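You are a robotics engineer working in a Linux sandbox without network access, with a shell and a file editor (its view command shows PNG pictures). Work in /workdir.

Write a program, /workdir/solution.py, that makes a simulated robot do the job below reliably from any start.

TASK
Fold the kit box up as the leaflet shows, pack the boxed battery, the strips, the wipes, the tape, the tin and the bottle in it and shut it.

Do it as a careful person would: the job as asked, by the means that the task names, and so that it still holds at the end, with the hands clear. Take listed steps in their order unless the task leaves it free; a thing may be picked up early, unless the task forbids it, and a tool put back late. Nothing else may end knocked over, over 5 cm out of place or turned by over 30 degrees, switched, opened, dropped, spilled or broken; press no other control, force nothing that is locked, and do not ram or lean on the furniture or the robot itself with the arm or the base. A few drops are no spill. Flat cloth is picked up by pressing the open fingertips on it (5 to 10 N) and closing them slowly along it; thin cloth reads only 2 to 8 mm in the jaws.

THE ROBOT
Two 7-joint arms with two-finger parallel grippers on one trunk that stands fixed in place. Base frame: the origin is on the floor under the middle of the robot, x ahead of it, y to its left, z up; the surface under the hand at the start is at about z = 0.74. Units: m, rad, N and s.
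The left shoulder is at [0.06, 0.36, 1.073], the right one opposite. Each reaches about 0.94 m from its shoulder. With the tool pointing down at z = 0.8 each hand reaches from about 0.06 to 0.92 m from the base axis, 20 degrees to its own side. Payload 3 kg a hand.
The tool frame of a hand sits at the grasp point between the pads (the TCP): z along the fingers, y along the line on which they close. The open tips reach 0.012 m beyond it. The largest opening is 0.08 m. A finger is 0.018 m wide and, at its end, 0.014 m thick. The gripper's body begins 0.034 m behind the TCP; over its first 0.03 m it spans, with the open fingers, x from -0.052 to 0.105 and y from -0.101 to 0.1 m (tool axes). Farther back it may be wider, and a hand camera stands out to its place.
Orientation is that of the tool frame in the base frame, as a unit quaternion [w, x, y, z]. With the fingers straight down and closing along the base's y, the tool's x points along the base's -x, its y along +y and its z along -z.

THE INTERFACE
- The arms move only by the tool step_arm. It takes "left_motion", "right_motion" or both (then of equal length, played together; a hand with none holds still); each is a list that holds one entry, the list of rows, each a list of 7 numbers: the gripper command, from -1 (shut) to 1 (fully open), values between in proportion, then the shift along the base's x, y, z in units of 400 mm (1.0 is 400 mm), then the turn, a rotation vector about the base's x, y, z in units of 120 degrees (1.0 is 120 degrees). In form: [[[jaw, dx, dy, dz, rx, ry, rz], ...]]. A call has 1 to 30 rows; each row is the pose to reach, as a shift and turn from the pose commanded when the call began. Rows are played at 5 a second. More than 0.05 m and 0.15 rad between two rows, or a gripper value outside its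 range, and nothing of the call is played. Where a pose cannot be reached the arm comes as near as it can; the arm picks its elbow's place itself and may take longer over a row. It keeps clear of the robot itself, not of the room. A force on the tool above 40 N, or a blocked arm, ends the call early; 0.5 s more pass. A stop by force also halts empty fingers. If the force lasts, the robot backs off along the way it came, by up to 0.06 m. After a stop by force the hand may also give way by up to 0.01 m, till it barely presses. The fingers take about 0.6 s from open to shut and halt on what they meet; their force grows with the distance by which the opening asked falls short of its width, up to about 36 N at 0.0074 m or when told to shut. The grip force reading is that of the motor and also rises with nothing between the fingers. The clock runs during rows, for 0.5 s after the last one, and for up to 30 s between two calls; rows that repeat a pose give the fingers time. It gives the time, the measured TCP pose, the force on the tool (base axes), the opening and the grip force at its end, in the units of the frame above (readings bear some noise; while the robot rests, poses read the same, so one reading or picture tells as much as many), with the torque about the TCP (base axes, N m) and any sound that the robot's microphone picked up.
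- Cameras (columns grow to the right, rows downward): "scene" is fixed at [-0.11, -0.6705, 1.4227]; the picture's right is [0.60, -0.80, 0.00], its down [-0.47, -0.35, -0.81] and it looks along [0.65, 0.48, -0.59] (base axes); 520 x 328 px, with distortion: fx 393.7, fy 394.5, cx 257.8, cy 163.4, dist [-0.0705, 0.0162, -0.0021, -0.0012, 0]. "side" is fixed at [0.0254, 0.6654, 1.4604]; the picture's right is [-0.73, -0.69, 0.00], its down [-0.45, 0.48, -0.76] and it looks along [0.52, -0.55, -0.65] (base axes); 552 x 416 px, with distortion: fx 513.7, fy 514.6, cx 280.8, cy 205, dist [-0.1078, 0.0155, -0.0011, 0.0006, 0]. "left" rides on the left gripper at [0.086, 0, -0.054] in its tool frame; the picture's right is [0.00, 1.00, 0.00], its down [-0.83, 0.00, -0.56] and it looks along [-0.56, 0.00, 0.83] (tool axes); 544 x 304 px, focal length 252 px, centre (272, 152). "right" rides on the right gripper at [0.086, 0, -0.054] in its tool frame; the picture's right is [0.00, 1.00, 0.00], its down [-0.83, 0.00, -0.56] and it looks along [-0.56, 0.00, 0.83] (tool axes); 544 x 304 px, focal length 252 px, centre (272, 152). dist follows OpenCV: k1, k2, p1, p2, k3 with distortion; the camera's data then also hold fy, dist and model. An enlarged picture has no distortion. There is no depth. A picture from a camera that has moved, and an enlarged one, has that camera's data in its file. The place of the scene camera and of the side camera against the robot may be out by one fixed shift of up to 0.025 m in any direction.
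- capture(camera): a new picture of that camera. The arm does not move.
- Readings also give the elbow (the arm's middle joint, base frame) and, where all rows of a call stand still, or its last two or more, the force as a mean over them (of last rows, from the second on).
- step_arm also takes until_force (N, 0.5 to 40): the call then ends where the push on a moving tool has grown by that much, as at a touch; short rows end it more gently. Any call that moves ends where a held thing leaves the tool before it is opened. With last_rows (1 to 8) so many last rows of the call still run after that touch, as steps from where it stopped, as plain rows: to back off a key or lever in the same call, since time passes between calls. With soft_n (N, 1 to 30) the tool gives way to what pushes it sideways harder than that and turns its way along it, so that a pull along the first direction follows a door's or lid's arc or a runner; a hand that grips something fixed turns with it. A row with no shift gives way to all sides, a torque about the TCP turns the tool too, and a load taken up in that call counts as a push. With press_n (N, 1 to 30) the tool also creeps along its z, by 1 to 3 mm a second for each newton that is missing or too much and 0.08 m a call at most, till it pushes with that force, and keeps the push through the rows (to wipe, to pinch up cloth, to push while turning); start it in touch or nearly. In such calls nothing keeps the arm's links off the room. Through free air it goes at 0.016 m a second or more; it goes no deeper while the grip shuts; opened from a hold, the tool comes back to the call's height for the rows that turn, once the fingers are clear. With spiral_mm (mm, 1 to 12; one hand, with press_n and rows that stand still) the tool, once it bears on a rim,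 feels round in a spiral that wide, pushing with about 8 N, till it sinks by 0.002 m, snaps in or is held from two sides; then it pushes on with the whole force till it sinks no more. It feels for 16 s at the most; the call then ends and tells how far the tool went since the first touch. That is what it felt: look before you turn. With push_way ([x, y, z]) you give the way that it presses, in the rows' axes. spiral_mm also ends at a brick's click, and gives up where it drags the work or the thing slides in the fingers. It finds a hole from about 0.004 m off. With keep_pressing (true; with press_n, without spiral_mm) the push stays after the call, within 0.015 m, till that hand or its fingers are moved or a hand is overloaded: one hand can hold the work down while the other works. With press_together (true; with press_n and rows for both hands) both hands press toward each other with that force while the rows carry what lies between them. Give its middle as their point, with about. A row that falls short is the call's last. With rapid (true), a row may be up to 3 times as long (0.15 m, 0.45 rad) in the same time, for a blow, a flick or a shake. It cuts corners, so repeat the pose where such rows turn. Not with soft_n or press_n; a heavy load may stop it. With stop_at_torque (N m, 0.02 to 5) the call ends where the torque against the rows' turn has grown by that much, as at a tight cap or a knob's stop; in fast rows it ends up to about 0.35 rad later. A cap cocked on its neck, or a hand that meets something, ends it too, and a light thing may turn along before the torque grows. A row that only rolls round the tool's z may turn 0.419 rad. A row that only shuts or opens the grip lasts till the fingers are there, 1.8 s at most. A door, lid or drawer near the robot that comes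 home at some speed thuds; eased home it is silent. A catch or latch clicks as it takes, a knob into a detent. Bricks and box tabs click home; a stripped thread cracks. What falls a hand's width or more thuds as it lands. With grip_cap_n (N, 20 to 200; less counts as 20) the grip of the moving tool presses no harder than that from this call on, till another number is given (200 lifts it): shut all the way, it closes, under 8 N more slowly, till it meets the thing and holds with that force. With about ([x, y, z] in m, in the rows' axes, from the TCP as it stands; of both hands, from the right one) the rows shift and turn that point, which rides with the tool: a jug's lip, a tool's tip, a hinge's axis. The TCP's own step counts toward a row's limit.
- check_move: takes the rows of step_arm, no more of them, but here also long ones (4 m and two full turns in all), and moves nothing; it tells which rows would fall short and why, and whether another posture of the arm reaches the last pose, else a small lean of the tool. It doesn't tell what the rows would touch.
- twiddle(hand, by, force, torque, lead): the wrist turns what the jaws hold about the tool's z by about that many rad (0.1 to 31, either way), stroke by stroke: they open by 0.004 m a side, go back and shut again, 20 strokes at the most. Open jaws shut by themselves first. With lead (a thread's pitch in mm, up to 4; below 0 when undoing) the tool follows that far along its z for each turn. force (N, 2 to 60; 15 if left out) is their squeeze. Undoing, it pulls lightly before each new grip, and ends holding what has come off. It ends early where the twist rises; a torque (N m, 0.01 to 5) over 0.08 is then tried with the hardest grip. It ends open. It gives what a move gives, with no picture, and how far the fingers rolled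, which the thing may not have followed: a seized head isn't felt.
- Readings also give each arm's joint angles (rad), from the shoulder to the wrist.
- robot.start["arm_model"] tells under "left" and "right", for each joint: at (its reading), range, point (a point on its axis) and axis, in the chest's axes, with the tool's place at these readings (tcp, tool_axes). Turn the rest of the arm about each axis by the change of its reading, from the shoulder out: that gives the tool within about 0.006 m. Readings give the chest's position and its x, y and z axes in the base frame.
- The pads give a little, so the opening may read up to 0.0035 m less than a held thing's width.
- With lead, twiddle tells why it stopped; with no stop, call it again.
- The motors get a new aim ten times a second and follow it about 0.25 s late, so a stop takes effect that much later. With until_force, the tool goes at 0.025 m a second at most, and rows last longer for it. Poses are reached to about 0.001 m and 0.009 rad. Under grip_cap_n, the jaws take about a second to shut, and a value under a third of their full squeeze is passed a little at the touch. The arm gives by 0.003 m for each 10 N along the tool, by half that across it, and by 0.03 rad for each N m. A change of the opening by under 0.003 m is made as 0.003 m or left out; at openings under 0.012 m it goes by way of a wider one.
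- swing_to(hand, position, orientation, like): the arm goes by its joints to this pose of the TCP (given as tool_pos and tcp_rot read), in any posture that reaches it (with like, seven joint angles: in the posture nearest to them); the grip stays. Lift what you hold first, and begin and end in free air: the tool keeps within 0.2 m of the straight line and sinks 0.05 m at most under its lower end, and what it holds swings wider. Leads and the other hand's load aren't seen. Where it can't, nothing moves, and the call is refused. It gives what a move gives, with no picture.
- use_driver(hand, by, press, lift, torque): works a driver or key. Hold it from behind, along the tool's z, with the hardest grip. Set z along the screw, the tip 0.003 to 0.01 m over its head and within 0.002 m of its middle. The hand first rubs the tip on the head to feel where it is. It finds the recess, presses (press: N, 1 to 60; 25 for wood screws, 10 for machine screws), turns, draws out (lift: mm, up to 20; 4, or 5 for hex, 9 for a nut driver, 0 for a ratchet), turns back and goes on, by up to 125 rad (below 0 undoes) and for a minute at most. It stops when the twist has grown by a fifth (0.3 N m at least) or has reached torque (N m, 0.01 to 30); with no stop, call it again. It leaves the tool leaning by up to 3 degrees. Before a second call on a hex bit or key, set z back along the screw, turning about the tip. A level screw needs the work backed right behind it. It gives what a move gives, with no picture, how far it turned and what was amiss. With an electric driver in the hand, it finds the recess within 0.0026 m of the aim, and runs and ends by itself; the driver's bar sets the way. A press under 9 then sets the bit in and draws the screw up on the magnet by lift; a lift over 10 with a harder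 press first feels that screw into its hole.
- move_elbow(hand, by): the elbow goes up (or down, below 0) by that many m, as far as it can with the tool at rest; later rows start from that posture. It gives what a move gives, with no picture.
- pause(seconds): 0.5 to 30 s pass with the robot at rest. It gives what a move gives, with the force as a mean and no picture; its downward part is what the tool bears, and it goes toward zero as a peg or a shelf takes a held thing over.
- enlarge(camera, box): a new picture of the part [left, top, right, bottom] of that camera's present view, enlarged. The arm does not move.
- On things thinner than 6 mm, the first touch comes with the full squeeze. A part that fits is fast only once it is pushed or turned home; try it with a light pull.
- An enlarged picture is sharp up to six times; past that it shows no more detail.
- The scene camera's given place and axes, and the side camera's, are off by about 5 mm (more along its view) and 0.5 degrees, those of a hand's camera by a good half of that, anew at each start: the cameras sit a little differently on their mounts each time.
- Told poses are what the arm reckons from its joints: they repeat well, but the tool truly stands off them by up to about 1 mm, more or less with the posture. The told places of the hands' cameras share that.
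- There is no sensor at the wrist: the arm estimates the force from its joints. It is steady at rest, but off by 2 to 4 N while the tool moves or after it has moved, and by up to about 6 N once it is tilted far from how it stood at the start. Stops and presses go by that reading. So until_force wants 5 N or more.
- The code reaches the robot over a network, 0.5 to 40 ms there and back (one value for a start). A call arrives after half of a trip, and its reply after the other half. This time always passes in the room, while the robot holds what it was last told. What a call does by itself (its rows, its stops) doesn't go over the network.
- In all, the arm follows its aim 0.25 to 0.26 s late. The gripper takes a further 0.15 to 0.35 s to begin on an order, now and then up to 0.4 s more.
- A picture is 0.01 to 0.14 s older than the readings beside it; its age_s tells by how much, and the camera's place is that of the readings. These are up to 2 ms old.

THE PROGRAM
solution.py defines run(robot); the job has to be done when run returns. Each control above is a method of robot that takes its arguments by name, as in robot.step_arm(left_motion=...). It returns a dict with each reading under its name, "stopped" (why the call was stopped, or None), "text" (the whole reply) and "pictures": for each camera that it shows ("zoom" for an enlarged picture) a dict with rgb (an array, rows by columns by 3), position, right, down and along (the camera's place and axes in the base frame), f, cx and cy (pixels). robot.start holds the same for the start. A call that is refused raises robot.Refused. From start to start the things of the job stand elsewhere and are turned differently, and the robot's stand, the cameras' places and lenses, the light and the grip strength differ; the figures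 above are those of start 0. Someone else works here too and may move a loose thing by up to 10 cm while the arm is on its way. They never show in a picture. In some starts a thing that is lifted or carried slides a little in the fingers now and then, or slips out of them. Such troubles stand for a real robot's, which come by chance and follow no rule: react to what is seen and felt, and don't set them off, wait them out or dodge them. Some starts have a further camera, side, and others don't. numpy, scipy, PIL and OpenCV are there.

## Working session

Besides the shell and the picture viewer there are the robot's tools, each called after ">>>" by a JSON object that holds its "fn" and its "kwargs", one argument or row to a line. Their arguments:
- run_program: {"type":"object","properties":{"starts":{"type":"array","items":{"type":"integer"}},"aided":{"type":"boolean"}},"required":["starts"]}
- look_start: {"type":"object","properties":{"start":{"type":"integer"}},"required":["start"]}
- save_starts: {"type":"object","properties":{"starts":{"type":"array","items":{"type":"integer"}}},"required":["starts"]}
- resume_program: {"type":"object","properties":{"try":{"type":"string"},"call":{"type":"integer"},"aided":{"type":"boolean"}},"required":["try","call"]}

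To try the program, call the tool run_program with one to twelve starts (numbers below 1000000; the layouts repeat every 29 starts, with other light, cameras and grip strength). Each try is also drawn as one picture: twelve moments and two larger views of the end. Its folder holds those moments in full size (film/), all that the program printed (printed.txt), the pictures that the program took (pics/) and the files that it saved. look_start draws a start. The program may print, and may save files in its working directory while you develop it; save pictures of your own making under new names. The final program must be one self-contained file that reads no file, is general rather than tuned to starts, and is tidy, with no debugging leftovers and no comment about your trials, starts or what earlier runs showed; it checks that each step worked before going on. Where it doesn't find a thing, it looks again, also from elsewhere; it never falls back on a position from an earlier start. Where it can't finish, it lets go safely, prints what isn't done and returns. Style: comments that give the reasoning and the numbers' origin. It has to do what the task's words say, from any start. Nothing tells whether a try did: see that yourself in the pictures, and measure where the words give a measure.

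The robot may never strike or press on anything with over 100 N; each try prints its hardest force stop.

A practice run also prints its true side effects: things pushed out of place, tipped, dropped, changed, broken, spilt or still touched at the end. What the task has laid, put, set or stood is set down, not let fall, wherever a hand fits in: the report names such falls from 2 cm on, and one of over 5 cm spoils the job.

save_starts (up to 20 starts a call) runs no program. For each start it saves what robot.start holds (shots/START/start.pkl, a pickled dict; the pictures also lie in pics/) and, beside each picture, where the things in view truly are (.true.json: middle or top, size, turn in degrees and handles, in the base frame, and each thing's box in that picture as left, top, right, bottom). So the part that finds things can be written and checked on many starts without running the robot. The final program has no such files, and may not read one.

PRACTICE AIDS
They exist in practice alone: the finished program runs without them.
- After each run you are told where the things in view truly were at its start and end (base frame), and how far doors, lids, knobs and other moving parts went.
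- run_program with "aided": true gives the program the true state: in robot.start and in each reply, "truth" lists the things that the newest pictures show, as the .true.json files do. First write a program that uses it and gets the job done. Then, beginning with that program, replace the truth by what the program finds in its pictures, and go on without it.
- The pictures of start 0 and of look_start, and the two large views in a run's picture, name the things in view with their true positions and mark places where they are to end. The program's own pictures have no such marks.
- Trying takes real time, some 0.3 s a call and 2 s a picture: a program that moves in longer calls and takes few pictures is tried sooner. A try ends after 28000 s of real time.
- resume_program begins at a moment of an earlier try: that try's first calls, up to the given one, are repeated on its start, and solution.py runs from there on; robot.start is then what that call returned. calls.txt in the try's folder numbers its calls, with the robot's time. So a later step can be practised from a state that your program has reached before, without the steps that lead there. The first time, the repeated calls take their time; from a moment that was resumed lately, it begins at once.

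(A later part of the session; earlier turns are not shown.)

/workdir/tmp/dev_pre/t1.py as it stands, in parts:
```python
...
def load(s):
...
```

```bash
cd /workdir && cat dev/fk.py dev/fk2.py; cat dev/xw.py dev/mk.sh; cat dev/plan.py
```

```text
import pickle,numpy as np
from scipy.spatial.transform import Rotation as Ro
M=pickle.load(open('/workdir/shots/6/start.pkl','rb'))['arm_model']
def fk(h,q):
    m=M[h]; P=np.array(m['point']+[m['tcp']],float); A=np.array(m['axis'],float); T=np.array(m['tool_axes'],float)
    for k in range(7):
        R=Ro.from_rotvec(A[k]/np.linalg.norm(A[k])*(q[k]-m['at'][k])).as_matrix()
        P[k+1:]=(P[k+1:]-P[k])@R.T+P[k]; A[k+1:]=A[k+1:]@R.T; T=T@R.T
    return (P+[0,0,1.0729])*1000,A,T
def segs(h,q):
    P,A,T=fk(h,q); z=T[2]; y=T[1]; tcp=P[7]; w7=tcp-207*z; a5=(P[4]-P[3]); a5=A[4]*np.sign(A[4]@a5)
    return dict(upper=(P[0],P[2]),elbow=(P[3]-A[3]*60,P[3]+A[3]*60),fore=(P[4]-a5*384,P[4]-a5*60),l5=(P[4]-A[5]*0,P[4]+A[5]*80*(1 if h=='left' else 1)),l5m=(P[4],P[4]-A[5]*80),l6=(P[4],w7),l7=(w7-z*50,tcp-110*z),hand=(tcp-70*z-70*y,tcp-70*z+70*y))
def sd(a,b):
    t=np.linspace(0,1,25)[:,None]; p=a[0]+(a[1]-a[0])*t; q=b[0]+(b[1]-b[0])*t
    return np.linalg.norm(p[:,None]-q[None],axis=2).min()
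def near(ql,qr,n=5):
    L,R=segs('left',ql),segs('right',qr)
    return sorted((round(sd(L[a],R[b])),a,b) for a in L for b in R)[:n]
if __name__=='__main__':
    ql=[0.52,0.661,0.436,2.19,0.976,0.061,-1.805]; qr=[0.508,0.216,-0.101,2.836,0.267,0.091,-1.328]
    print(fk('left',ql)[0].round(),fk('right',qr)[0].round()); print('089 flap',near(ql,qr,8))
    st=pickle.load(open('/workdir/runs/090_start2007/states.pkl','rb'))
    for n in (243,244,246,251,254,255,272,273,305,312,315,316,348,379):
        l=st[n]['arms']['last']; print(n,near(l['left_joint angles'],l['right_joint angles'],6),np.round(l['left_joint angles'],2).tolist())
import sys; sys.path.insert(0,'/workdir/dev')
from fk import *
import glob,re
def S(h,q):
    s=segs(h,q); s['l5']=s['l5m' if h=='left' else 'l5']; del s['l5m']; del s['upper']; return s
def gap(ql,qr):
    L,R=S('left',ql),S('right',qr)
    return min((round(sd(L[a],R[b]))+(12 if a==b=='hand' else 0),a,b) for a in L for b in R)
if __name__=='__main__':
  for d in sorted(glob.glob('/workdir/runs/086_start*'))+['/workdir/runs/090_start2007']:
    st=pickle.load(open(d+'/states.pkl','rb')); per={}
    for n,s in st.items():
        l=s['arms']['last']
        if np.linalg.norm(np.subtract(l['left_tool_pos'],l['right_tool_pos']))>0.4: continue
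        k=len(s['job']['done']); g=gap(l['left_joint angles'],l['right_joint angles'])
        if k not in per or g<per[k][0]: per[k]=(g,n,s['job']['box'][2]['origin'][:2].round() if s['job'].get('box') else None)
    print(d[-4:],per.get(8,[0,0,0])[2],' '.join(f"{k}:{v[0][0]}{v[0][1]}/{v[0][2]}" for k,v in per.items() if v[0][0]<135))
def body(j):
    j.work()
def run(robot): harness(robot,body)
#!/bin/bash
cd /workdir; cat dev/core.py dev/dbg.py dev/vision.py dev/things.py dev/plan.py dev/job.py dev/x.py > solution.py; python3 -c "exec(open('solution.py').read())"; python3 -m pyflakes solution.py 2>/dev/null | grep -i undefined; date +%T


def find_clutter(views, box, leaflet, edge, items):
    """Whatever else stands on the table, as columns of points: places where no picture shows the plain top."""
    xs, ys = np.arange(edge[0] + 30, 1000, 12.0), np.arange(-850, 750, 12.0)
    odd = shown = 0
    for view in views:
        free = view.plan(view.free, xs, ys, TABLE) > 0.99
        marked = (np.ptp(view.rgb, axis=2) > 0.25 * view.light) | (abs(view.light - 1) > 0.35)
        odd, shown = odd + free * (view.plan(filled(marked), xs, ys, TABLE) > 0.5), shown + free
    cells = block(xs, ys, (TABLE,))[((odd == shown) & (shown > 1)).ravel()]
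    cells = cells[(leaflet.gap(cells) > 40) & (Floor({}).gap(box.local(cells)) > 25)]
    for name, spot in items.items():
        cells = away_from(cells, name, spot)
    return np.vstack([cells + UP * w for w in (20, 70, 130)])


def away_from(points, name, spot):
    """The points that are neither the item nor its shadow."""
    return points[np.linalg.norm((points - spot.middle)[:, :2], axis=1) > ITEMS[name][0] * 0.6 + 25]


# ---------------------------------------------------------------- where to work on the box

# Where the finger comes down beside each panel's free edge (u range, v range).
FINGER_ROOM = {'near side': ((156, 182), (-85, 85)), 'far side': ((-182, -156), (-85, 50)),
               'near wing': ((143, 176), (238, 286)), 'far wing': ((-169, -143), (192, 292)),
               'front': ((-16, 16), (-240, -194)), 'flap': ((-20, 20), (348, 378))}
# Where each step takes a hand farthest out and nearest to the leaflet: step, hand (0 at the front wall, 1 at the lid),
# fingertips and camera's heading. The items' farthest places count as part of the last step.
FAR_WORK = (('far side', 0, (-173, 35, 0), 0), ('far front ear', 0, (-108, -124, 20), -90),
            ('far back ear', 1, (-108, 124, 20), 90), ('near wing', 0, (-82, 140, 0), -90), ('far wing', 1, (-160, 276, 0), 0),
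            ('lid', 0, (-60, 40, 10), -90), ('lid', 1, (-60, 40, 10), -90), ('lid', 1, (-40, -26, 10), 0))
# Where they come nearest to the shoulders.
NEAR_WORK = (('near front ear', 0, (108, -124, 0)), ('near wing', 1, (166, 274, 0)), ('lid', 1, (0, 300, 0)))


class Floor:
    """The part of the table that the box covers with these folds, and that the fingers need at the panels to be folded."""

    def __init__(self, folds=None, to_fold=()):
        # A map of 2 mm cells, from 400 mm before the box's middle on.
        free, origin = np.ones((400, 500), np.uint8), Frame(0, 0, 0)
        card = [] if folds is None else [origin.local(s) for s in solids(origin, folds)]
        for corners in card + [block(*FINGER_ROOM[n], (0,)) for n in to_fold if n in FINGER_ROOM]:
            cv2.fillConvexPoly(free, cv2.convexHull(np.int32(np.round(corners[:, 1::-1] / 2 + 200))), 0)
        self.map = np.minimum(cv2.distanceTransform(free, cv2.DIST_L2, 5), 500) * 2

    def gap(self, local):
        cell = np.clip(np.int32(np.round(local[..., :2] / 2 + 200)), 0, (399, 499))
        return self.map[cell[..., 0], cell[..., 1]]


def box_points(place, folds):
    """Points along all the panels' rims, and all over the back wall and the lid."""
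    frames = unfold(place, folds)
    parts = [(name, RIMS[name][0]) for name in frames]
    parts += [(name, block(range(-95, 96, 10), range(*vs, 10), (0,))) for name, vs in (('back', (95, 139)), ('lid', (145, 307)))]
    return np.vstack([points @ frames[name][0].T + frames[name][1] for name, points in parts])


def slide_way(box, goal, n):
    """The box's places at n even stages of a slide to the goal."""
    now, then = np.r_[box.origin[:2], goal.yaw + wrap(box.yaw - goal.yaw)], np.r_[goal.origin[:2], goal.yaw]
    return [Frame(*now + (then - now) * k, goal.mirror) for k in np.linspace(0, 1, n)]


def plan_place(box, folds, to_fold, leaflet, edge, span, items, misses):
    """The best place to work on the box, away from those where the arms fell short, and the items that lie in the way.

    A place costs 100 for what rules it out, and 1 for each 12 mm by which a margin is less than wanted. The box is led
    by its near side, so it stays where it is until that stands.
    """
    square, may_move = 0 if box.mirror else 180, 'near side' not in to_fold
    now = np.r_[box.origin[:2], square + wrap(box.yaw - square)]
    grid = block(np.arange(380, 650, 8), np.arange(-168, 170, 12), square + np.arange(-12, 13, 3))
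    places, side = np.vstack([now, grid if may_move else now]), np.array([-1.0 if box.mirror else 1.0, 1])
    hands = HANDS[::-1] if box.mirror else HANDS

    def spin(points, yaws):
        c, s = cos(yaws)[:, None], sin(yaws)[:, None]
        return np.stack([c * points[..., 0] - s * points[..., 1], s * points[..., 0] + c * points[..., 1]], -1)

    def placed(local, where=places):
        local = np.array(local, float)
        flat = spin(local[:, :2] * side, where[:, 2]) + where[:, None, :2]
        return np.concatenate([flat, np.broadcast_to(TABLE + local[:, 2:], flat.shape[:2] + (1,))], -1)

    def short(value, needed, wanted):
        # The place that the box has is judged 6 mm more leniently, or it would be moved again and again.
        return 100 * (value + 6 * (np.arange(len(value)) == 0) < needed) + np.maximum(wanted - value, 0) / 12

    # The hands keep off the leaflet, the table bears the box, and the arms are neither stretched nor folded right up.
    work = [(hands[k], p, camera) for name, k, p, camera in FAR_WORK if name in to_fold]
    corners = placed(np.vstack([hand_corners(p, attitude(camera)) for _, p, camera in work]))
    cost = short(leaflet.gap(corners).min(1), 10, 25)
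    near = placed([(106, -89, 0), (106, 89, 0), (70, 300, 0)])
    cost += short((near[..., 0] - edge[0] - edge[1] * near[..., 1]).min(1), 10, 30)
    ends = placed([(0, -195, 0), (0, 340, 0)])[..., 1]
    cost += short(np.minimum(ends - span[0], span[1] - ends).min(1), -60, -20)
    for hand in HANDS:
        wrists = placed([p for mine, p, _ in work if mine == hand])[..., :2]
        cost += 1.5 * short(REACH - np.linalg.norm(wrists - SHOULDERS[hand], axis=2).max(1), 0, 60)
    for name, k, p in NEAR_WORK:
        if name in to_fold:
            cost += 1.5 * short(np.linalg.norm(placed([p])[:, 0, :2] - SHOULDERS[hands[k]], axis=1), 266, 310)
    # Turned too far one way, the arms would meet at the far side; the other way and close to the trunk, at the near wing.
    askew = (places[:, 2] - square) * side[0]
    cost += 100 * (abs(askew - 5) > 11.5) + 30 * (askew > (places[:, 0] - 395) / 8) * ('near wing' in to_fold)
    # The blank's middle lies 50 to 75 mm from the floor's toward the lid, and belongs between the shoulders.
    cost += (askew / 8) ** 2 + ((places[:, 1] * side[0] - 50) / 80) ** 2
    # Close to its shoulder, the wrist of the hand at the lid swings out into the other's way to the far side.
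    cost += 30 * (np.linalg.norm(places[:, :2] - SHOULDERS[hands[1]], axis=1) < 510) * ('far side' in to_fold)
    cost += sum(60 * np.exp(-((places[:, :2] - miss[:2]) ** 2).sum(1) / 40 ** 2) for miss in misses)
    # A slide has to be worth its trouble, the more so once the far side stands.
    cost[0] -= 4 if 'far side' in to_fold else 10
    best = np.argsort(cost)[:1500]
    places, cost = places[best], cost[best]

    # On the way there, card that starts nearer than 8 mm to something must only not come any nearer.
    body, room = Floor(folds), Floor(None, to_fold if may_move else to_fold[:1])
    stages, outline = [now + (places - now) * k for k in np.linspace(0, 1, 9)], box.local(box_points(box, folds))[::6]
    gaps = np.array([leaflet.gap(placed(outline, stage)).min(1) for stage in stages])
    cost += 20 * np.maximum(np.minimum(gaps[0] - 1, 8) - gaps, 0).max(0)
    blocked = {}
    for name, spot in items.items():
        def gap(floor, where):
            return floor.gap(spin(item_points(name, spot)[:, :2] - where[:, None, :2], -where[:, 2]) * side).min(1)
        gaps = np.array([gap(body, stage) for stage in stages])
        blocked[name] = (gaps.min(0) < np.clip(gaps[0] - 1, 1, 8)) & (best != 0) | (gap(room, places) < 4)
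        cost += 5 * blocked[name]
    k = cost.argmin()
    return Frame(*places[k], box.mirror) if best[k] else box, [name for name in items if blocked[name][k]]
```

```bash
cd /workdir && sed -n 700,1200p dev/job.py
```

```text
        arms.pause(5)
        p, Q = self.tip(B)
        arms.move(B, at(p + [0, 8, 45], Q), at(p + [0, 80, 100], Q), step=20)
        arms.move(F, at([0, -66, 62], R, heel), step=3)
        self.folds.update(GUESSES['lid'][0])
        # The lid is given time to spring open before it is believed to be shut.
        self.stand_back()
        arms.pause(5)
        if not self.is_shut():
            raise Upset('the lid has not stayed shut')

    def is_shut(self):
        """Within 2 degrees of level, the lid's end is less than 6 mm up and the flap is well inside."""
        slope, likeness = lid_slope(self.inspect(*GUESSES['lid']), self.box)
        log('lid slope', slope, round(likeness, 2))  # DEV
        return likeness > 0.8 and slope > 178


# ---------------------------------------------------------------- carrying and packing

# Where each item goes (u, v, heading of its length): one layer, with 6 mm around it and the fingers as it is set
# down in this order, and clear of where the wings and the flap come in.
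SLOTS = {'battery': (-40, -26, 0), 'strips': (-5, 40, 90), 'wipes': (50, 5, 0),
         'tape': (53, -47, 90), 'tin': (54, 54, 90), 'bottle': (-60, 40, 90)}
# The fingertips take an item 7 mm above its foot, which puts the pads on the middle of its sides.
GRIP_HEIGHT = 7.0
# `rise` is the fingertips' height over the item's middle. A plain grasp is upright and across the item's width.
Grasp = collections.namedtuple('Grasp', 'cost hand R rise width opening plain')
# What is merely awkward costs up to about 30; what is out of reach, or would make the hand meet something, 60 or more.
TOO_DEAR = 55


class Packer(Bench):
    """Moves the box and the items. The items' places, and the hands' on the way, are in the base frame."""

    def make_room(self):
        """Slides the box to where the hands reach it and clear the leaflet; items that lie in the way go aside first."""
        to_fold = [name for name in STEPS if name not in self.done]
        for _ in range(6):
            goal, blocked = plan_place(self.box, self.folds, to_fold, self.leaflet, self.edge, self.span, self.loose(),
                                       self.misses)
            if to_fold[0] == 'back':
                # What the raised lid would put out of reach has to go aside now.
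                raised = box_points(self.box, {**self.folds, 'back': 33})
                blocked += [name for name, spot in self.loose().items() if self.choose_grasp(name, spot, raised).cost > TOO_DEAR]
            log('plan', goal.origin[:2].round(), round(goal.yaw), blocked)  # DEV
            if blocked:
                self.put_aside(blocked[0], goal)
            elif goal is not self.box:
                self.slide(goal)
            else:
                return
            self.inspect()

    def slide(self, goal):
        """The table grips the card better than the fingers do, so the box is led by its near side, at 30 mm/s."""
        arms, hand, R = self.arms, self.B, turn([0, 1, 0], 6) @ attitude(90)
        # The grip is level with the middle of the weight. Once the lid is raised, it also has to clear that and the items.
        p = np.array([109, -15, 32] if 'back' in self.folds else [109, 50, 22])
        self.park(self.F)
        self.hover({hand: (p, R, 50)})
        self.check()
        self.descend(hand, p, R)
        arms.move(hand, opening=0, grip_cap_n=30)
        show(self, 'pinched', hand)  # DEV
        if not 1.2 < arms.opening(hand) < 12:
            raise Upset('the side wall is not between the fingers')
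        places = slide_way(self.box, goal, 7)
        try:
            arms.move(hand, *[place.pose(p + UP, R) for place in places], step=6, twist=2, carrying=True)
        finally:
            self.settle(min(places, key=lambda place: np.linalg.norm(place.pose(p, R)[0] - arms.pose(hand)[0])))
        show(self, 'slid', hand)  # DEV
        arms.move(hand, opening=40)

    def obstacles(self, but, card=None):
        """Points on everything but that item; `card` stands for the box's, if it is thought of as lying otherwise."""
        others = [item_points(name, spot) for name, spot in self.items.items() if name != but]
        return np.vstack([box_points(self.box, self.folds) if card is None else card, self.clutter, *others])

    def strain(self, hand, tips, R, opening, points):
        """What a pose costs for being near the end of the arm's reach, or near the points or the leaflet."""
        pose, blocks = (tips - R @ TIP, R), hand_blocks(opening)
        reach, least = stretch(hand, pose)
        cost = 60 * (abs(wrist_roll(hand, pose)) > 160 or not least - 35 < reach < REACH + 5)
        cost += max(0, reach - REACH + 20, least - reach) / 4
        # The fingers may graze, as they feel their way down; the body has to keep 6 mm off.
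        gap = min(gap_to(points, pose, blocks[:-4]) + 3, gap_to(points, pose, blocks[-4:]) - 3,
                  self.leaflet.gap(hand_corners(tips, R)).min() - 5)
        return cost + 100 * (gap < 3) + max(0, 14 - gap) / 4

    @staticmethod
    def pinches(name, axes):
        """The ways to pinch an item: the camera's heading, the width, and how far its faces are out of line.

        Up to the 29 degrees that friction bears, an item turns into line as the fingers shut.
        """
        length, width, height, _ = ITEMS[name]
        ways = [] if name in ROUND else [(1, width, (0, 16, -16))]
        if axes[2, 2] < 0.6:
            ways.append((2, height, (0,)))
        if name in ('wipes', 'strips'):
            # Only these are short enough for the jaws.
            ways.append((0, length, (0,)))
        sides = [(bearing(axes[:, k]) + a + skew, size, np.hypot(skew, np.arcsin(axes[2, k] * 0.999) / DEG))
                 for k, size, skews in ways for a in (90, 270) for skew in skews]
        if name in ROUND:
            sides += [(a, width, abs(np.arcsin(heading(a + 90) @ axes[:, 2] * 0.999)) / DEG) for a in range(0, 360, 15)]
        return sides

    def choose_grasp(self, name, spot, card=None):
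        """The plainest grip that the arm reaches and that keeps the hand off the box, the leaflet and the other things.

        Best is upright, with the camera toward the robot and 11 mm to spare on each side of the item.
        """
        _, width, height, _ = ITEMS[name]
        hand, points, grasps, best = nearest_hand(spot.middle), self.obstacles(name, card), [], None
        points = points[np.linalg.norm((points - spot.middle)[:, :2], axis=1) < 260]
        leans = [(0, 0), (15, 0), (-15, 0), (28, 0), (-28, 0)] + ([] if spot.tilt is None else [(12, 90), (12, -90)])
        for (camera, across, skew), (lean, aside), spare, shallow in itertools.product(
                self.pinches(name, item_axes(spot)), leans, (22, 10, 5), (0, 5)):
            cost = abs(wrap(camera - 180)) / 120 + 3 * (lean != 0) + abs(lean) / 15 + 4 * (across != width) + skew / 3
            cost += 60 * (skew > 38) + {22: 0, 10: 1, 5: 4}[spare] + shallow / 2 + 4 * (aside != 0)
            opening = min(across + spare + skew / 2, 80)
            # Leaning, the fingers' lowest corner has to stay off the ground.
            corner = max((opening / 2 + 14) * sin(lean) - 5, 0) if aside else 9 * abs(sin(lean))
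            grasps.append(Grasp(cost, hand, attitude(camera, lean, camera + aside), GRIP_HEIGHT - height / 2 + corner + shallow,
                                across, opening, lean == 0 and across == width))
        for grasp in sorted(grasps, key=lambda g: g.cost):
            if best and grasp.cost >= best.cost:
                break
            cost = grasp.cost + self.strain(hand, spot.middle + UP * grasp.rise, grasp.R, grasp.opening, points)
            if not best or cost < best.cost:
                best = grasp._replace(cost=cost)
        return best

    def travel(self, hand, p, R, opening=None):
        """Brings the fingertips to p, everywhere as low as is clear by 8 mm: what slips then doesn't fall far."""
        arms, name, (q, Q) = self.arms, self.held.get(hand), self.arms.aim[hand]
        q, points, opening = q + Q @ TIP, self.obstacles(name), arms.jaw[hand] if opening is None else opening
        blocks, lowest = hand_blocks(arms.opening(hand) if name else 80), 70
        if name:
            # A flat item hangs 10 mm below the fingertips at most, a tilted one 30.
            flat = self.items[name].tilt is None
            x, y, low = (ITEMS[name][0] / 2 + 3, arms.opening(hand) / 2 + 3, 10) if flat else (55, 36, 30)
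            blocks, lowest = np.vstack([blocks, (-x, x, -y, y, TIP[2] + low)]), 35 + low
        corners, line = np.array([q, p]), self.box.local(np.linspace(q, p, 30))
        if name and self.folds.get('back', 0) > 10 and (abs(line[:, :2] - (0, 200)) < (130, 80)).all(1).any():
            # Down the middle of the raised lid, a thing that slips slides between the ears into the tray.
            corners = np.array([q, *[self.box.point([0, np.clip(v, 100, 300), 0]) for v in line[[0, -1], 1]], p])
        gone = np.r_[0, np.cumsum(np.linalg.norm(np.diff(corners[:, :2], axis=0), axis=1) + 1e-6)]
        turns = [Q] + [row[1] for row in arms.route(hand, [(p - R @ TIP, R)], step=25 * np.linalg.norm(p - q) / gone[-1] + 1)]
        tips = np.column_stack([np.interp(np.linspace(0, gone[-1], len(turns)), gone, values) for values in corners.T])
        for tip, T in zip(tips, turns):
            for z in TABLE + np.arange(lowest, 330, 8):
                tip[2] = z
                if gap_to(points, (tip - T @ TIP, T), blocks) > 8 and self.leaflet.gap(hand_corners(tip, T)).min() > 8:
                    break
        # Each row also clears what its neighbours have to, and the way rises and falls by 30 mm a row at most.
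        tips[[0, -1], 2] = np.maximum(tips[[0, -1], 2], (q[2] - 30, p[2]))
        apart = abs(np.subtract.outer(*[np.arange(len(tips))] * 2))
        tips[:, 2] = (tips[:, 2] - 30 * np.maximum(apart - 1, 0)).max(1)
        # The arm follows late and would cut the corner, so it stays for a row before it goes down.
        down = [(tip, R) for tip in np.linspace(tips[-1], p, 2 + int((tips[-1, 2] - p[2]) / 15))]
        arms.go({hand: [(tip - T @ TIP, T, opening) for tip, T in [*zip(tips, turns), *down]]}, carrying=bool(name))

    def park(self, hand):
        """Out of the other hand's way, with the tray in view."""
        (p, R), y = self.tip(hand), SHOULDERS[hand][1]
        goal = np.array([max(380, self.box.origin[0] - 100), y + 40 * np.sign(y), TABLE + 290])
        if np.linalg.norm(self.arms.aim[hand][0] - goal) > 30:
            self.arms.go({hand: [self.box.pose([p[0], p[1], max(p[2], self.top() + 40)], R), (goal, attitude(180, 12, 0))]})
            self.arms.unwind(hand)

    def seek(self, name):
        """Looks for an item that isn't where it was: from above the box, then all over the table."""
        self.stand_back()
        if not self.find_items([self.view(hand) for hand in HANDS], [name], 200):
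            return True
        return any(not self.find_items(self.look_round(stations), [name])
                   for stations in (SURVEY[:2], SURVEY[2:] + SURVEY[:1], SECOND_LOOK + SURVEY[:1]))

    def approach(self, name):
        """Goes to just above the item and answers with the grasp, once a look from there has confirmed it."""
        for _ in range(5):
            spot = self.items[name]
            grasp = self.choose_grasp(name, spot)
            log('grasp', name, spot.middle.round(), round(spot.yaw), f'cost {grasp.cost:.1f}', grasp.hand, round(bearing(grasp.R[:, 0])), round(grasp.opening), round(grasp.rise, 1), grasp.plain)  # DEV
            if grasp.cost > TOO_DEAR:
                raise Upset(f'there is no room to take the {name}')
            self.park(other(grasp.hand))
            self.travel(grasp.hand, spot.middle + UP * 61, grasp.R, grasp.opening)
            if spot.tilt is not None:
                return grasp
            # It may have been moved by up to 100 mm while the hand was on its way.
            view = self.view(grasp.hand)
            spots = [s for s in find_item(view, name, spot.middle[2] - ITEMS[name][2] / 2, spot.middle, 130) if s.score > 0.6]
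            item_seen(self, name, spots, view)  # DEV
            if spots:
                self.items[name] = found = min(spots, key=lambda s: np.linalg.norm(s.middle - spot.middle))
                spin = 0 if name in ROUND else wrap(found.yaw - spot.yaw, 180)
                if np.linalg.norm(found.middle - spot.middle) < 10 and abs(spin) < 10:
                    return grasp._replace(R=turn(UP, spin) @ grasp.R)
            elif name in self.dropped:
                # It may lie upside down; its shape has just been seen there.
                return grasp
            elif not self.seek(name):
                break
        raise Upset(f'no picture from close by shows the {name}')

    def pick(self, name):
        arms, grasp = self.arms, self.approach(name)
        hand, R, spot = grasp.hand, grasp.R, self.items[name]
        # A fallen item's pose is less sure, and it may be caught askew.
        tcp, unsure = spot.middle + UP * grasp.rise - R @ TIP, 0 if spot.tilt is None else 5
        arms.move(hand, (tcp + UP * 45, R), (tcp + UP * (22 + 3 * unsure), R), step=15)
        if not self.lower(hand, tcp, R, 2 + unsure):
            raise Upset(f'a finger met something beside the {name}')
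        # The lightest grip spares the cartons. It and the pads give, so the opening reads a little under the width.
        arms.move(hand, opening=0, grip_cap_n=20)
        show(self, 'gripped', hand)  # DEV
        if not -6 < arms.opening(hand) - grasp.width < 3 + unsure:
            raise Upset(f'the fingers have missed the {name}')
        self.held[hand] = name
        arms.move(hand, (tcp + UP * 20, R), step=10, carrying=True)
        return grasp

    def lower(self, hand, tcp, R, slack=2.0):
        """Feels down to this pose; answers whether it came within `slack` of it before it met something."""
        for _ in range(3):
            before = self.arms.pose(hand)[0][2]
            if self.arms.move(hand, (tcp, R), step=5, until_force=8, may_stop=True, carrying=hand in self.held):
                return True
            if 'left the tool' in self.arms.last['stopped']:
                raise Upset('the fingers have lost their load')
            # The force reading is off by up to 4 N in a move, so a stop is believed only if the next one comes at once.
            if before - self.arms.pose(hand)[0][2] < 1 and self.arms.force(hand)[2] > 8:
                break
        return self.arms.pose(hand)[0][2] - tcp[2] < slack

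    def set_down(self, name, grasp, middle, R, spare):
        """Sets the held item down with its middle at this place, and opens the fingers by `spare`."""
        arms, hand, tilted, anyhow = self.arms, grasp.hand, self.items[name].tilt is not None, self.attempt > 2
        tcp = middle + UP * grasp.rise - R @ TIP
        # The way ends with the item's foot 6 mm above its neighbours' tops, unless it hangs askew or may come to lie on them.
< truncated lines 246-257 >
...]
        self.items[name] = Spot(middle, bearing(R[:, 0]) + 90 * (grasp.width != ITEMS[name][1]), 1)
        arms.move(hand, (tcp + UP * 25, R), step=8)
        arms.go({hand: [(tcp + UP * 75, R)]})

    def free_place(self, name, goal):
        """The nearest spot where an item is out of the way of the box, as that goes to its goal, and easy to take again."""
        spot, (length, _, height, _) = self.items[name], ITEMS[name]
        grasp = self.choose_grasp(name, spot)
        places = block(np.arange(self.edge[0] + 60, 820, 15), np.arange(self.span[1] + 15, self.span[0] - 15, -15),
                       (TABLE + height / 2,))
        places = places[(np.linalg.norm(places[:, :2] - SHOULDERS[grasp.hand], axis=1) < REACH) & (self.leaflet.gap(places) > 40)]
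        floor = Floor({**self.folds, 'back': 0, 'lid': 0}, [n for n in STEPS if n not in self.done])
        others = np.vstack([self.clutter, *[item_points(n, s) for n, s in self.items.items() if n != name]])
        # It keeps 15 mm from the box, and from other things the 25 that a finger needs.
        room = [floor.gap(stage.local(places)) - 15 for stage in slide_way(self.box, goal, 5)]
        room.append(np.linalg.norm(places[:, None, :2] - others[None, :, :2], axis=2).min(1) - 25)
        costs = np.linalg.norm(places - spot.middle, axis=1) / 100 + 2 * np.maximum(length / 2 - np.min(room, 0), 0)
        beside = Floor(self.folds).gap(self.box.local(places))
        if 'front' in self.done:
            # In the shadow of a wall the item would be hard to make out.
            costs += np.maximum(length / 2 + 60 - beside, 0) / 25
        if not grasp.plain:
            # The hand won't stand as it does when it takes the item again, so its body needs room all round.
            costs += np.maximum(115 - np.minimum(beside, self.leaflet.gap(places)), 0) / 5
        least, best, raised = TOO_DEAR, None, box_points(self.box, {**self.folds, 'back': max(33, self.folds.get('back', 0))})
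        for k in np.argsort(costs)[:250]:
            if costs[k] >= least - 0.5:
                break
            for yaw in (0,) if name in ROUND else (0, 90):
                cost = costs[k] + self.choose_grasp(name, Spot(places[k], yaw, 1), raised).cost
                if cost < least:
                    least, best = cost, Spot(places[k], yaw, 1)
        return best

    def put_aside(self, name, goal):
        """Moves an item to a free place on the table, and lays it flat there if it is tilted."""
        spot, place = self.items[name], self.free_place(name, goal)
        if place is None:
            self.misses.append(goal.origin)
            raise Upset(f'there is no room to put the {name} aside')
        log('aside', name, place.middle, place.yaw)  # DEV
        grasp = self.pick(name)
        camera = bearing(self.choose_grasp(name, place).R[:, 0])
        if grasp.width != ITEMS[name][1]:
            camera += 90 if camera % 360 < 180 else -90
        R, across = grasp.R, grasp.R[:, 1]
        if spot.tilt is not None and grasp.width != ITEMS[name][2]:
            # The hand leans to level the item, by no more than keeps its camera above the other items.
            mine, its = [np.arctan2(np.cross(UP, way) @ across, way[2]) / DEG for way in (-R[:, 2], item_axes(spot)[:, 2])]
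            R = turn(across, np.clip(mine - its, -20, 20) - mine) @ R
        self.set_down(name, grasp, place.middle, turn(UP, camera - bearing(R[:, 0])) @ R, 14)

    def look_at(self, near):
        """Pictures of this place from four sides, spread over the wrist's range, and from as low as is clear."""
        hand, views = nearest_hand(near), []
        cameras = -wrist_roll(hand, (near, attitude(0))) + np.array([-125, -42, 42, 125])
        for height in (max(self.top() + 40, 170), 280):
            # The camera looks back under the hand by 34 degrees, whose tangent is 0.67.
            places = near[:2] - SHOULDERS[hand] + [heading(a)[:2] * (0.67 * height - 40) for a in cameras]
            places = SHOULDERS[hand] + places / np.maximum(np.linalg.norm(places, axis=1, keepdims=True) / (REACH - 20), 1)
            stations = [(np.r_[p, TABLE + height], attitude(a)) for p, a in zip(places, cameras)]
            if all(self.leaflet.gap(hand_corners(*station)).min() > 30 for station in stations):
                break
        self.park(other(hand))
        q, Q = self.arms.aim[hand]
        self.arms.go({hand: [(np.r_[q[:2], max(q[2], TABLE + height + 12)], Q)]})
        for p, R in stations if self.arms.rolled(hand) < 0 else stations[::-1]:
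            self.arms.go({hand: [(p - R @ TIP, R, 0)]})
            views.append(self.view(hand))
        return views

    def locate(self, name):
        """Looks at the place where an item was lost, and again if it shows up elsewhere. It may have moved packed ones."""
        for _ in range(4):
            near = self.items[name].middle
            views = self.look_at(near)
            self.find_items(views, [packed for packed in self.done if packed in ITEMS], 40)
            others = {n: spot for n, spot in self.items.items() if n != name and n not in self.dropped}
            spot = find_fallen(views, name, near, solids(self.box, self.folds), others, self.could_lie)
            fallen_seen(self, name, spot)  # DEV
            self.park(nearest_hand(near))
            # A poor match is believed only if the item isn't seen anywhere else, and the sooner if it has stayed in place.
            if (not spot or spot.score < 0.55) and self.seek(name):
                continue
            if not spot or spot.score < (0.3 if np.linalg.norm((spot.middle - near)[:2]) < 15 else 0.45):
                break
            self.items[name] = spot
            if np.linalg.norm((spot.middle - near)[:2]) < 70:
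                return spot
        raise Upset(f'no picture from close by shows the {name}')

    def uncover(self, name):
        """Slides the box away from an item under its lid or against a wall, if that helps. The flat blank took that room."""
        spot = self.items[name]
        u, v, _ = self.box.local(spot.middle)
        way = np.array([-np.sign(u), 0, 0] if abs(u) > 125 and v > -89 else [0, -np.sign(v), 0])
        for far in np.arange(30, 211 if way[1] < 0 else 71, 20):
            place = Frame(*self.box.point(way * far)[:2], self.box.yaw, self.box.mirror)
            if self.choose_grasp(name, spot._replace(tilt=None), box_points(place, self.folds)).cost < 12:
                log('  uncover', way * far)  # DEV
                self.slide(place)
                self.inspect(*GUESSES['back'] if 'back' in self.folds else ())
                return True
        return False

    def drag(self, name):
        """A fingertip on its top draws an item to where it can be taken; one that stands on edge tips over."""
        spot, (length, width, height, _) = self.items[name], ITEMS[name]
        hand, axes, points = nearest_hand(spot.middle), item_axes(spot), self.obstacles(name)
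        half = np.min(np.array([length, width, height]) / 2 / np.maximum(abs(axes[2]), 0.01))
        top, on_edge = spot.middle + UP * half, axes[2, 2] < 0.6
        own = np.array([[-length / 2, length / 2, -width / 2, width / 2, height / 2 - 4]]) * (0.85 if name in ROUND else 1)

        def cost(shift):
            moved = spot._replace(middle=spot.middle + shift - UP * (half - height / 2), tilt=None if on_edge else spot.tilt)
            jammed = max(0, -gap_to(points, (moved.middle, attitude(spot.yaw)), own))
            return np.linalg.norm(shift) / 10 + (200 + jammed if jammed > 3 else self.choose_grasp(name, moved).cost)

        if on_edge:
            shift = min([heading(bearing(axes[:, 2])) * far for far in (35, -35)], key=cost)
        else:
            shift = min([heading(a) * far for a in range(0, 360, 30) for far in (5, 10, 20, 35)], key=cost)
        strain, R = min(((max(self.strain(hand, p, attitude(a), 0, points) for p in (top, top + shift)), attitude(a))
                         for a in range(0, 360, 30)), key=lambda s: s[0])
        log('  drag', (shift @ self.box.axes).round(), round(cost(shift)), 'strain', round(strain), on_edge)  # DEV
        if strain > TOO_DEAR:
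            raise Upset(f'there is no room to get at the {name}')
        self.travel(hand, top + UP * 50, R, 0)
        self.arms.move(hand, (top + UP * 15 - R @ TIP, R), step=10)
        self.lower(hand, top - UP * 6 - R @ TIP, R)
        show(self, 'on top', hand)  # DEV
        self.arms.move(hand, (self.arms.aim[hand][0] + shift - UP * 2, R), step=4, may_stop=True)
        show(self, 'dragged', hand)  # DEV
        self.lift(hand)

    def recover(self, name):
        """Works on a fallen item until it lies flat on the table, to be taken and set down like any other."""
        for _ in range(6):
            spot = self.locate(name)
            flat = Spot(np.r_[spot.middle[:2], TABLE + ITEMS[name][2] / 2], spot.yaw, spot.score)
            free, level = self.choose_grasp(name, spot).cost < TOO_DEAR, spot.tilt[2, 2]
            outside = (abs(self.box.local(spot.middle)[:2] - (0, 30)) > (106, 120)).any() and spot.middle[2] < TABLE + 36
            room = Floor(self.folds).gap(self.box.local(spot.middle))
            if outside and not free and self.uncover(name):
                continue
            if not free or level < 0.6 and room > 30:
                self.drag(name)
            elif level < cos(20) or spot.middle[2] > flat.middle[2] + 7 or room < 10 or self.choose_grasp(name, flat).cost > 30:
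                # It is tilted, lies on something, or is hemmed in.
                self.put_aside(name, self.box)
            else:
                self.items[name] = flat
                return
        raise Upset(f'the {name} cannot be taken up again')

    def in_place(self, name):
        """Within the room that the other items leave it; after three attempts, anywhere clear of the wings and the flap."""
        spot, (u, v, yaw) = self.items[name], SLOTS[name]
        if self.attempt > 2:
            return (abs(self.box.local(item_points(name, spot)) - (0, 4, 0)) < (95, 82, 48)).all()
        askew = 0 if name in ROUND else abs(wrap(spot.yaw - self.box.yaw - yaw, 180))
        return np.linalg.norm(self.box.local(spot.middle)[:2] - (u, v)) < 8 and askew < 8

    def pack(self, name):
        """Takes an item to its place in the tray, and looks whether it lies there."""
        if name not in self.items:
            if not self.seek(name):
                raise Upset(f'no picture shows the {name}')
            self.clutter = away_from(self.clutter, name, self.items[name])
        grasp = self.choose_grasp(name, self.items[name])
        if self.in_place(name) or grasp.cost > TOO_DEAR and self.in_tray(name):
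            return
        # The tray has room only for a plain grasp, so an item that allows none is first put where it does.
        if not grasp.plain:
            self.put_aside(name, self.box)
        grasp = self.pick(name)
        if not grasp.plain:
            raise Upset(f'the grip on the {name} is too awkward for the tray')
        if not self.in_tray(name):
            self.check(other(grasp.hand))
        (u, v, yaw), half, card = SLOTS[name], ITEMS[name][2] / 2, box_points(self.box, self.folds)
        # Of the two ways round, the hand takes the one that its wrist has room for and that keeps its camera off the lid.
        _, R = min([self.box.pose([u, v, CARD + GRIP_HEIGHT], attitude(camera)) for camera in {yaw, -yaw}],
                   key=lambda pose: abs(wrist_roll(grasp.hand, pose)) + 140 * (gap_to(card, pose, hand_blocks(0)[-4:]) < 3))
        middle = self.box.point([u, v, CARD + half])
        self.set_down(name, grasp, middle, R, 5)
        self.dropped.discard(name)
        view = self.view(grasp.hand)
        spots = [s for s in find_item(view, name, self.items[name].middle[2] - half, middle, 20) if s.score > 0.55]
        item_seen(self, name, spots, view)  # DEV
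        if spots:
            self.items[name] = spots[0]
        if not self.in_place(name):
            raise Upset(f'the {name} did not come to lie in place')

    def count_items(self):
        """A last look into the tray. What isn't seen there is sought on the table, and has to be packed again."""
        views = self.inspect()
        for name in ITEMS:
            near = self.items[name].middle
            spots = [s for view in views for s in find_item(view, name, TABLE + CARD, near, 20) if s.score > 0.4]
            log('count', name, [round(s.score, 2) for s in spots])  # DEV
            if not spots:
                self.seek(name)
            if not self.in_tray(name):
                self.done.remove(name)


# ---------------------------------------------------------------- the whole job

class Job(Folder, Packer):
    """Goes through the steps, and after an upset brings the hands and what is known back to where a step can begin."""

    def let_go(self):
        """Sets down what a hand still holds, notes what it has lost, and takes both hands clear."""
        arms = self.arms
        for hand in HANDS:
            arms.aim[hand] = arms.pose(hand)
            name = self.held.get(hand)
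            if name and arms.holds(hand):
                p, R = self.items[name].middle + UP * (GRIP_HEIGHT - ITEMS[name][2] / 2), arms.pose(hand)[1]
                self.travel(hand, p + UP * 65, R)
                self.lower(hand, p + UP * 9 * abs(R[2, 0]) - R @ TIP, R)
            elif name:
                self.items[name] = Spot(np.r_[arms.pose(hand)[0][:2], TABLE + 10], 0, 0)
                self.dropped.add(name)
            if arms.jaw[hand] < arms.opening(hand) - 0.7:
                # The fingers stand wider than they are told to, so they hold something.
                arms.move(hand, opening=min(arms.opening(hand) + (10 if name else 30), 80), may_stop=True)
            self.held.pop(hand, None)
        # The arm that reaches farther lies over the other one, so it rises first.
        for hand in sorted(HANDS, key=lambda h: -arms.pose(h)[0][0]):
            # A wrist at the end of its range rolls back on the way, or it could follow no move at all.
            (p, R), back = arms.pose(hand), np.clip(arms.rolled(hand), -138, 138) - arms.rolled(hand)
            with contextlib.suppress(Upset):
                arms.move(hand, *[(p + UP * 30 * k, turn(UP, back * k) @ R) for k in (1 / 3, 1)],
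                          step=8, free=True, may_stop=True)
        for hand in HANDS:
            # With its first joint at the end (2.86 rad), an arm rises as far as it can and then swings clear by its joints.
            if abs(arms.joints(hand)[0]) > 2.75:
                p, R = arms.aim[hand]
                with contextlib.suppress(Upset):
                    arms.move(hand, (np.r_[p[:2], max(p[2], TABLE + 300)], R), step=20)
                arms.swing(hand, (np.array([440, 0.7 * SHOULDERS[hand][1], TABLE + 330]), attitude(180)))
```

```bash
cd /workdir && cat dev/dbg.py; cat runs/089_start2007/printed.txt | head -30; ls runs | tail -30; python3 - <<'E'
import pickle,numpy as np
M=pickle.load(open('/workdir/shots/6/start.pkl','rb'))['arm_model']
for h in M: print(h, M[h]['range'], M[h]['at'], np.round(M[h]['point'],3).tolist(), np.round(M[h]['axis'],2).tolist())
E
```

```text
import pickle, copy, time, traceback
from PIL import Image
def log(*a):
    with open('log.txt','a') as f: print(*a,file=f)
SH={'lid flap':'flap','right lid wing':'Rwing','left lid wing':'Lwing','lid':'lid','left front ear':'LFe','right front ear':'RFe','left back ear':'LBe','right back ear':'RBe','back wall':'back','left side':'Ls','right side':'Rs','front wall':'front','wall top':'top','inner wall':'inner'}
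def things(r):
    t=r.get('truth') or []
    return t['things'] if isinstance(t,dict) else t
def tr(r):
    o={}
    for x in things(r):
        n=x['name']
        if n=='kit box': o['box']=(x['centre'],x['yaw'],x['tilt'])
        elif 'now' in x and n.startswith('kit box'): o[SH[n[8:]]]=x['now']
    return o
def freeze(v):
    if isinstance(v,(Frame,Leaflet)): return ('@obj',type(v).__name__,copy.deepcopy(v.__dict__))
    if isinstance(v,Spot): return ('@spot',tuple(v))
    if isinstance(v,dict): return {k:freeze(x) for k,x in v.items()}
    return v if isinstance(v,np.ndarray) and v.size>100 else copy.deepcopy(v)
def thaw(v):
    if isinstance(v,tuple) and v and isinstance(v[0],str) and v[0]=='@obj':
        o=object.__new__(globals()[v[1]]); o.__dict__.update(v[2]); return o
    if isinstance(v,tuple) and v and isinstance(v[0],str) and v[0]=='@spot': return Spot(*v[1])
    if isinstance(v,dict): return {k:thaw(x) for k,x in v.items()}
    return copy.deepcopy(v)
class Spy:
    """counts calls, keeps the newest reply and the program state before each call"""
    def __init__(s,robot,n0=0,states=None):
        s._r=robot; s.n=n0; s.start=robot.start; s.Refused=robot.Refused; s.reply=robot.start; s.states=states or {}; s.job=None; s.known={}; s.pics=[]
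    def mark(s):
        if s.job is not None:
            a=s.job.arms
            s.states[s.n]=dict(arms=copy.deepcopy(dict(aim=a.aim,jaw=a.jaw,unsure=a.unsure,clicks=a.clicks,cramped=a.cramped,last={k:v for k,v in a.last.items() if k not in('pictures','arm_model','truth')})),job=freeze({k:v for k,v in s.job.__dict__.items() if k not in('arms','robot')}))
    def __getattr__(s,name):
        f=getattr(s._r,name)
        def call(**kw):
            s.mark(); r=f(**kw); s.n+=1
            if name=='check_move': return r
            s.reply=r
            s.known.update({x['name']:dict(x,n=s.n) for x in things(r)})
            if r.get('stopped') and 'as much as was asked' not in r['stopped']: log(f'   #{s.n} STOP',r['stopped'][:160])
            for l in r.get('text','').split('\n'):
                if any(w in l.lower() for w in('sound','heard','short','click','thud','out of reach')): log(f'   #{s.n} {l[:220]}')
            return r
        return call
    def dump(s):
        s.mark(); pickle.dump(s.states,open('states.pkl','wb')); pickle.dump(s.pics,open('views.pkl','wb'))
def keep(job,picture,hand):
    spy=job.robot
    spy.pics.append(dict(n=spy.n,picture=dict(picture,rgb=np.array(picture['rgb'],np.uint8)),hand=hand,reading={k:v for k,v in job.arms.last.items() if k not in('pictures','arm_model','truth')},truth=things(spy.reply),mount=job.mounts[hand].copy(),folds=dict(job.folds),box=freeze(getattr(job,'box',None))))
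LAST={}
def show(job,tag,*hands):
    a=job.arms; spy=a.robot; t=tr(spy.reply); s=f"#{spy.n} {tag}: t={a.last['clock']:.0f} "
    for h in hands:
        p,R=job.box.unpose(a.pose(h)); F=job.box.axes.T@a.force(h)
        s+=f"{h[0]}({p[0]:.1f},{p[1]:.1f},{p[2]:.1f}) F({F[0]:.0f},{F[1]:.0f},{F[2]:.0f}) op{a.opening(h):.1f} "
    bx=t.pop('box',None)
    if bx:
        d=job.box.local(np.array(bx[0])*1000); e=wrap(bx[1]-job.box.yaw)
        if np.hypot(*d[:2])>1.5 or abs(e)>1 or bx[2]: s+=f"off({d[0]:.0f},{d[1]:.0f},{e:.0f}d,tilt{bx[2]}) "
    s+=' '.join(f'{k}={v:.0f}' for k,v in t.items() if abs(v-LAST.get(k,0))>1.5); LAST.update({k:v for k,v in t.items() if abs(v-LAST.get(k,0))>1.5})
    log(s+probe(job))
PROBE=[False]
def probe(job):
    a=job.arms; pl,pr=a.aim['left'][0],a.aim['right'][0]; d=(pr-pl)*[1,1,0]; out=''
    if not PROBE[0] or np.linalg.norm(d)>330: return ''
    ax=job.box.axes
    for nm,e in (('u',ax[:,0]),('v',ax[:,1])):
        if abs(e@d)<40: continue
        e=e*np.sign(e@d)
        rows=[[float(np.clip(a.jaw['left']/40-1,-1,1)),*[float(x) for x in e*3*k/400],0,0,0] for k in range(1,11)]
        try: t=job.robot.check_move(left_motion=[rows])['text']
        except Exception as x: return ' probe? '+repr(x)[:80]
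        m=re.search(r'row (\d+)[^;]*other arm',t)
        if m: out+=f' MARGIN {nm}<{3*int(m.group(1))}'
    return out
def true_frame(r):
    """box pose from the truth, yaw refined with the pivots of parts hinged on the floor"""
    T={x['name']:x for x in things(r)}; b=T['kit box']; c=np.array(b['centre'][:2])*1000; yaw=b['yaw']
    P={'left side':(-106.5,0),'right side':(106.5,0),'front wall':(0,-89),'back wall':(0,89)}
    num=0; den=1/0.29**2
    for n,q in P.items():
        x=T.get('kit box '+n)
        if x:
            d=np.array(x['pivot'][:2])*1000-c; e=(np.degrees(np.arctan2(d[1],d[0])-np.arctan2(q[1],q[0]))-yaw+180)%360-180
            w=(np.hypot(*q)*np.pi/180/0.41)**2; num+=w*e; den+=w
    yaw+=num/den
    return Frame(c[0],c[1],yaw,mirror=abs((yaw+180)%360-180)<90)
def true_folds(ts,mirror):
    o={}
    for x in ts:
        if 'now' in x and x['name'].startswith('kit box'):
            n=x['name'][8:].replace('lid ','').replace('wall top','top').replace(' wall','')
            o[n.replace('right','far' if mirror else 'near').replace('left','near' if mirror else 'far')]=x['now']
    return o
def seen(job,tag,fit,views):
    spy=job.robot; s=f"#{spy.n} {tag} share {fit.share:.2f} +-{fit.unsure:.1f} moved {np.round(job.box.local(fit.place.origin)[:2],1).tolist()},{wrap(fit.place.yaw-job.box.yaw):.1f}"
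    ts=[x for x in spy.known.values() if x['n']>spy.n-len(views)]; tf=true_folds(ts,job.box.mirror)
    if any(x['name']=='kit box' for x in ts):
        T=true_frame({'truth':ts}); s+=f" err {np.round(T.local(fit.place.origin)[:2],1).tolist()},{wrap(fit.place.yaw-T.yaw):.1f}"
    if tag=='inspect': s+=' '+' '.join(f"{k}={v:.0f}"+(f"/{tf[k]:.0f}" if k in tf else '') for k,v in fit.folds.items() if abs(v-job.folds.get(k,0))>1.5 or abs(v-tf.get(k,v))>3)
    log(s)
def item_seen(job,name,spots,view):
    x=job.robot.known.get('boxed battery' if name=='battery' else name)
    log('  seen',name,[(round(s.score,2),np.round(s.middle-np.array(x['centre'])*1000,1).tolist() if x else s.middle.round().tolist(),round(wrap(s.yaw-x['yaw'],180)) if x and name not in ROUND else 0) for s in spots],(job.box.local(np.array(x['centre'])*1000).round().tolist(),x['tilt']) if x else '')
def sheet(ims,name,cols=3):
    ims=list(ims)
    if not ims: return
    while len(ims)%cols and len(ims)>cols: ims.append(ims[0]*0)
    Image.fromarray(np.vstack([np.hstack(ims[i:i+cols]) for i in range(0,len(ims),cols)])).save(name)
def harness(robot,body,resume=None):
    n0,states=0,None
    if resume:
        states={k:v for k,v in pickle.load(open(f'/workdir/runs/{resume[0]}/states.pkl','rb')).items() if k<=resume[1]}; n0=resume[1]
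    spy=Spy(robot,n0,states)
    if resume: spy.start={**states[n0]['arms']['last'],**robot.start}
    job=Job(spy)
    if resume:
        st=copy.deepcopy(states[n0]); a=job.arms; a.aim,a.jaw,a.unsure,a.clicks=[st['arms'][k] for k in('aim','jaw','unsure','clicks')]; job.__dict__.update(thaw(st['job']))
    spy.job=job
    try: body(job)
    except Exception: log(traceback.format_exc())
    finally: spy.dump()
def zoom(job,name,centre,half=110,cam='scene'):
    pic=job.robot.capture(camera=cam)['pictures'][cam]
    q=np.column_stack([pic[k] for k in('right','down','along')]).T@(job.box.point(centre)-np.array(pic['position'])*1000)
    x,y=pic['cx']+pic['f']*q[0]/q[2],pic['cy']+pic['f']*q[1]/q[2]; h=half*pic['f']/q[2]
    z=job.robot.enlarge(camera=cam,box=[int(x-1.3*h),int(y-h),int(x+1.3*h),int(y+h)])['pictures']['zoom']
    Image.fromarray(np.uint8(z['rgb'])).save(name+'.png')
def allangles(job):
    log('    ',{SH[n[8:]]:(x['now'],x['n']) for n,x in job.robot.known.items() if 'now' in x and n.startswith('kit box') and x['n']>=job.robot.n-2})
def peek(job,name=None):
    for cam in ('scene','side','left','right'):
        try: job.robot.capture(camera=cam)
        except Exception: continue
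        t=tr(job.robot.reply)
        if 'lid' in t: break
    log('     peek',cam,{k:v for k,v in t.items() if k in('lid','back','flap','Lwing','Rwing')})
    if name: zoom(job,name,[0,0,50],130)
def fallen_seen(job,name,spot):
    x=job.robot.known.get('boxed battery' if name=='battery' else name)
    t=f"true {job.box.local(np.array(x['centre'])*1000).round().tolist()} tilt {x['tilt']} (#{x['n']})" if x else ''
    if not spot: return log(f'#{job.robot.n} FALLEN',name,'none',t)
    e=(spot.middle-np.array(x['centre'])*1000)@job.box.axes if x else job.box.local(spot.middle)
    log(f'#{job.robot.n} FALLEN',name,f'score {spot.score:.2f} err',e.round().tolist(),'tilt',round(np.degrees(np.arccos(min(1,spot.tilt[2,2])))),'yaw',round(wrap(spot.yaw-x['yaw'],180)) if x and name not in ROUND else '',t)
flap, attempt 1: stopped in row 1 (left hand): the arm was blocked (hand on something outside); the commanded pose is now the measured one
flap, attempt 2: stopped in row 21 (left hand): the arm was blocked (hand on something outside); the commanded pose is now the measured one
flap, attempt 3: stopped in row 5 (left hand): the arm was blocked (hand on something outside); the commanded pose is now the measured one
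flap, attempt 4: out of reach
flap, attempt 5: out of reach
flap, attempt 6: out of reach
Not done: flap, near wing, far wing, back, battery, strips, wipes, tape, tin, bottle, count, lid
086_start1126
086_start1127
086_start1128
086_start1129
086_start1130
086_start1131
086_start1132
086_start1133
086_start1134
086_start1135
086_start1137
087_start1137
088_start4
088_start7
089_start2001
089_start2002
089_start2003
089_start2004
089_start2005
089_start2006
089_start2007
089_start2008
089_start2009
089_start2010
089_start2011
089_start2012
090_start2007
091_start2007
092_start2007
093_start2007
left [[-2.86234, 2.86234], [-1.72788, 1.72788], [-2.86234, 2.86234], [0.10472, 3.03687], [-2.86234, 2.86234], [-0.57596, 3.12414], [-3.64774, 2.07694]] [0.13003, -0.01082, 0.04171, 2.34084, 0.00105, 0.81245, 0.17244] [[0.06, 0.36, 0.0], [0.06, 0.36, 0.0], [0.057, 0.36, 0.316], [0.138, 0.346, 0.317], [0.468, 0.289, 0.112], [0.468, 0.289, 0.112], [0.555, 0.274, 0.005]] [[0.0, 0.0, -1.0], [0.13, 0.99, 0.0], [0.01, -0.0, -1.0], [0.17, 0.99, 0.0], [-0.71, 0.12, 0.69], [0.17, 0.99, -0.0], [0.0, 0.0, 1.0]]
right [[-2.86234, 2.86234], [-1.72788, 1.72788], [-2.86234, 2.86234], [0.10472, 3.03687], [-2.86234, 2.86234], [-0.57596, 3.12414], [-3.64774, 2.07694]] [0.22567, 0.03491, 0.08412, 2.2143, -0.00367, 0.89291, 0.31154] [[0.06, -0.36, 0.0], [0.06, -0.36, 0.0], [0.071, -0.358, 0.316], [0.149, -0.332, 0.313], [0.483, -0.225, 0.136], [0.483, -0.225, 0.136], [0.567, -0.198, 0.029]] [[0.0, 0.0, 1.0], [-0.22, 0.97, 0.0], [0.03, 0.01, 1.0], [-0.3, 0.95, 0.0], [0.74, 0.24, -0.63], [-0.31, 0.95, 0.0], [-0.0, -0.0, -1.0]]
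```

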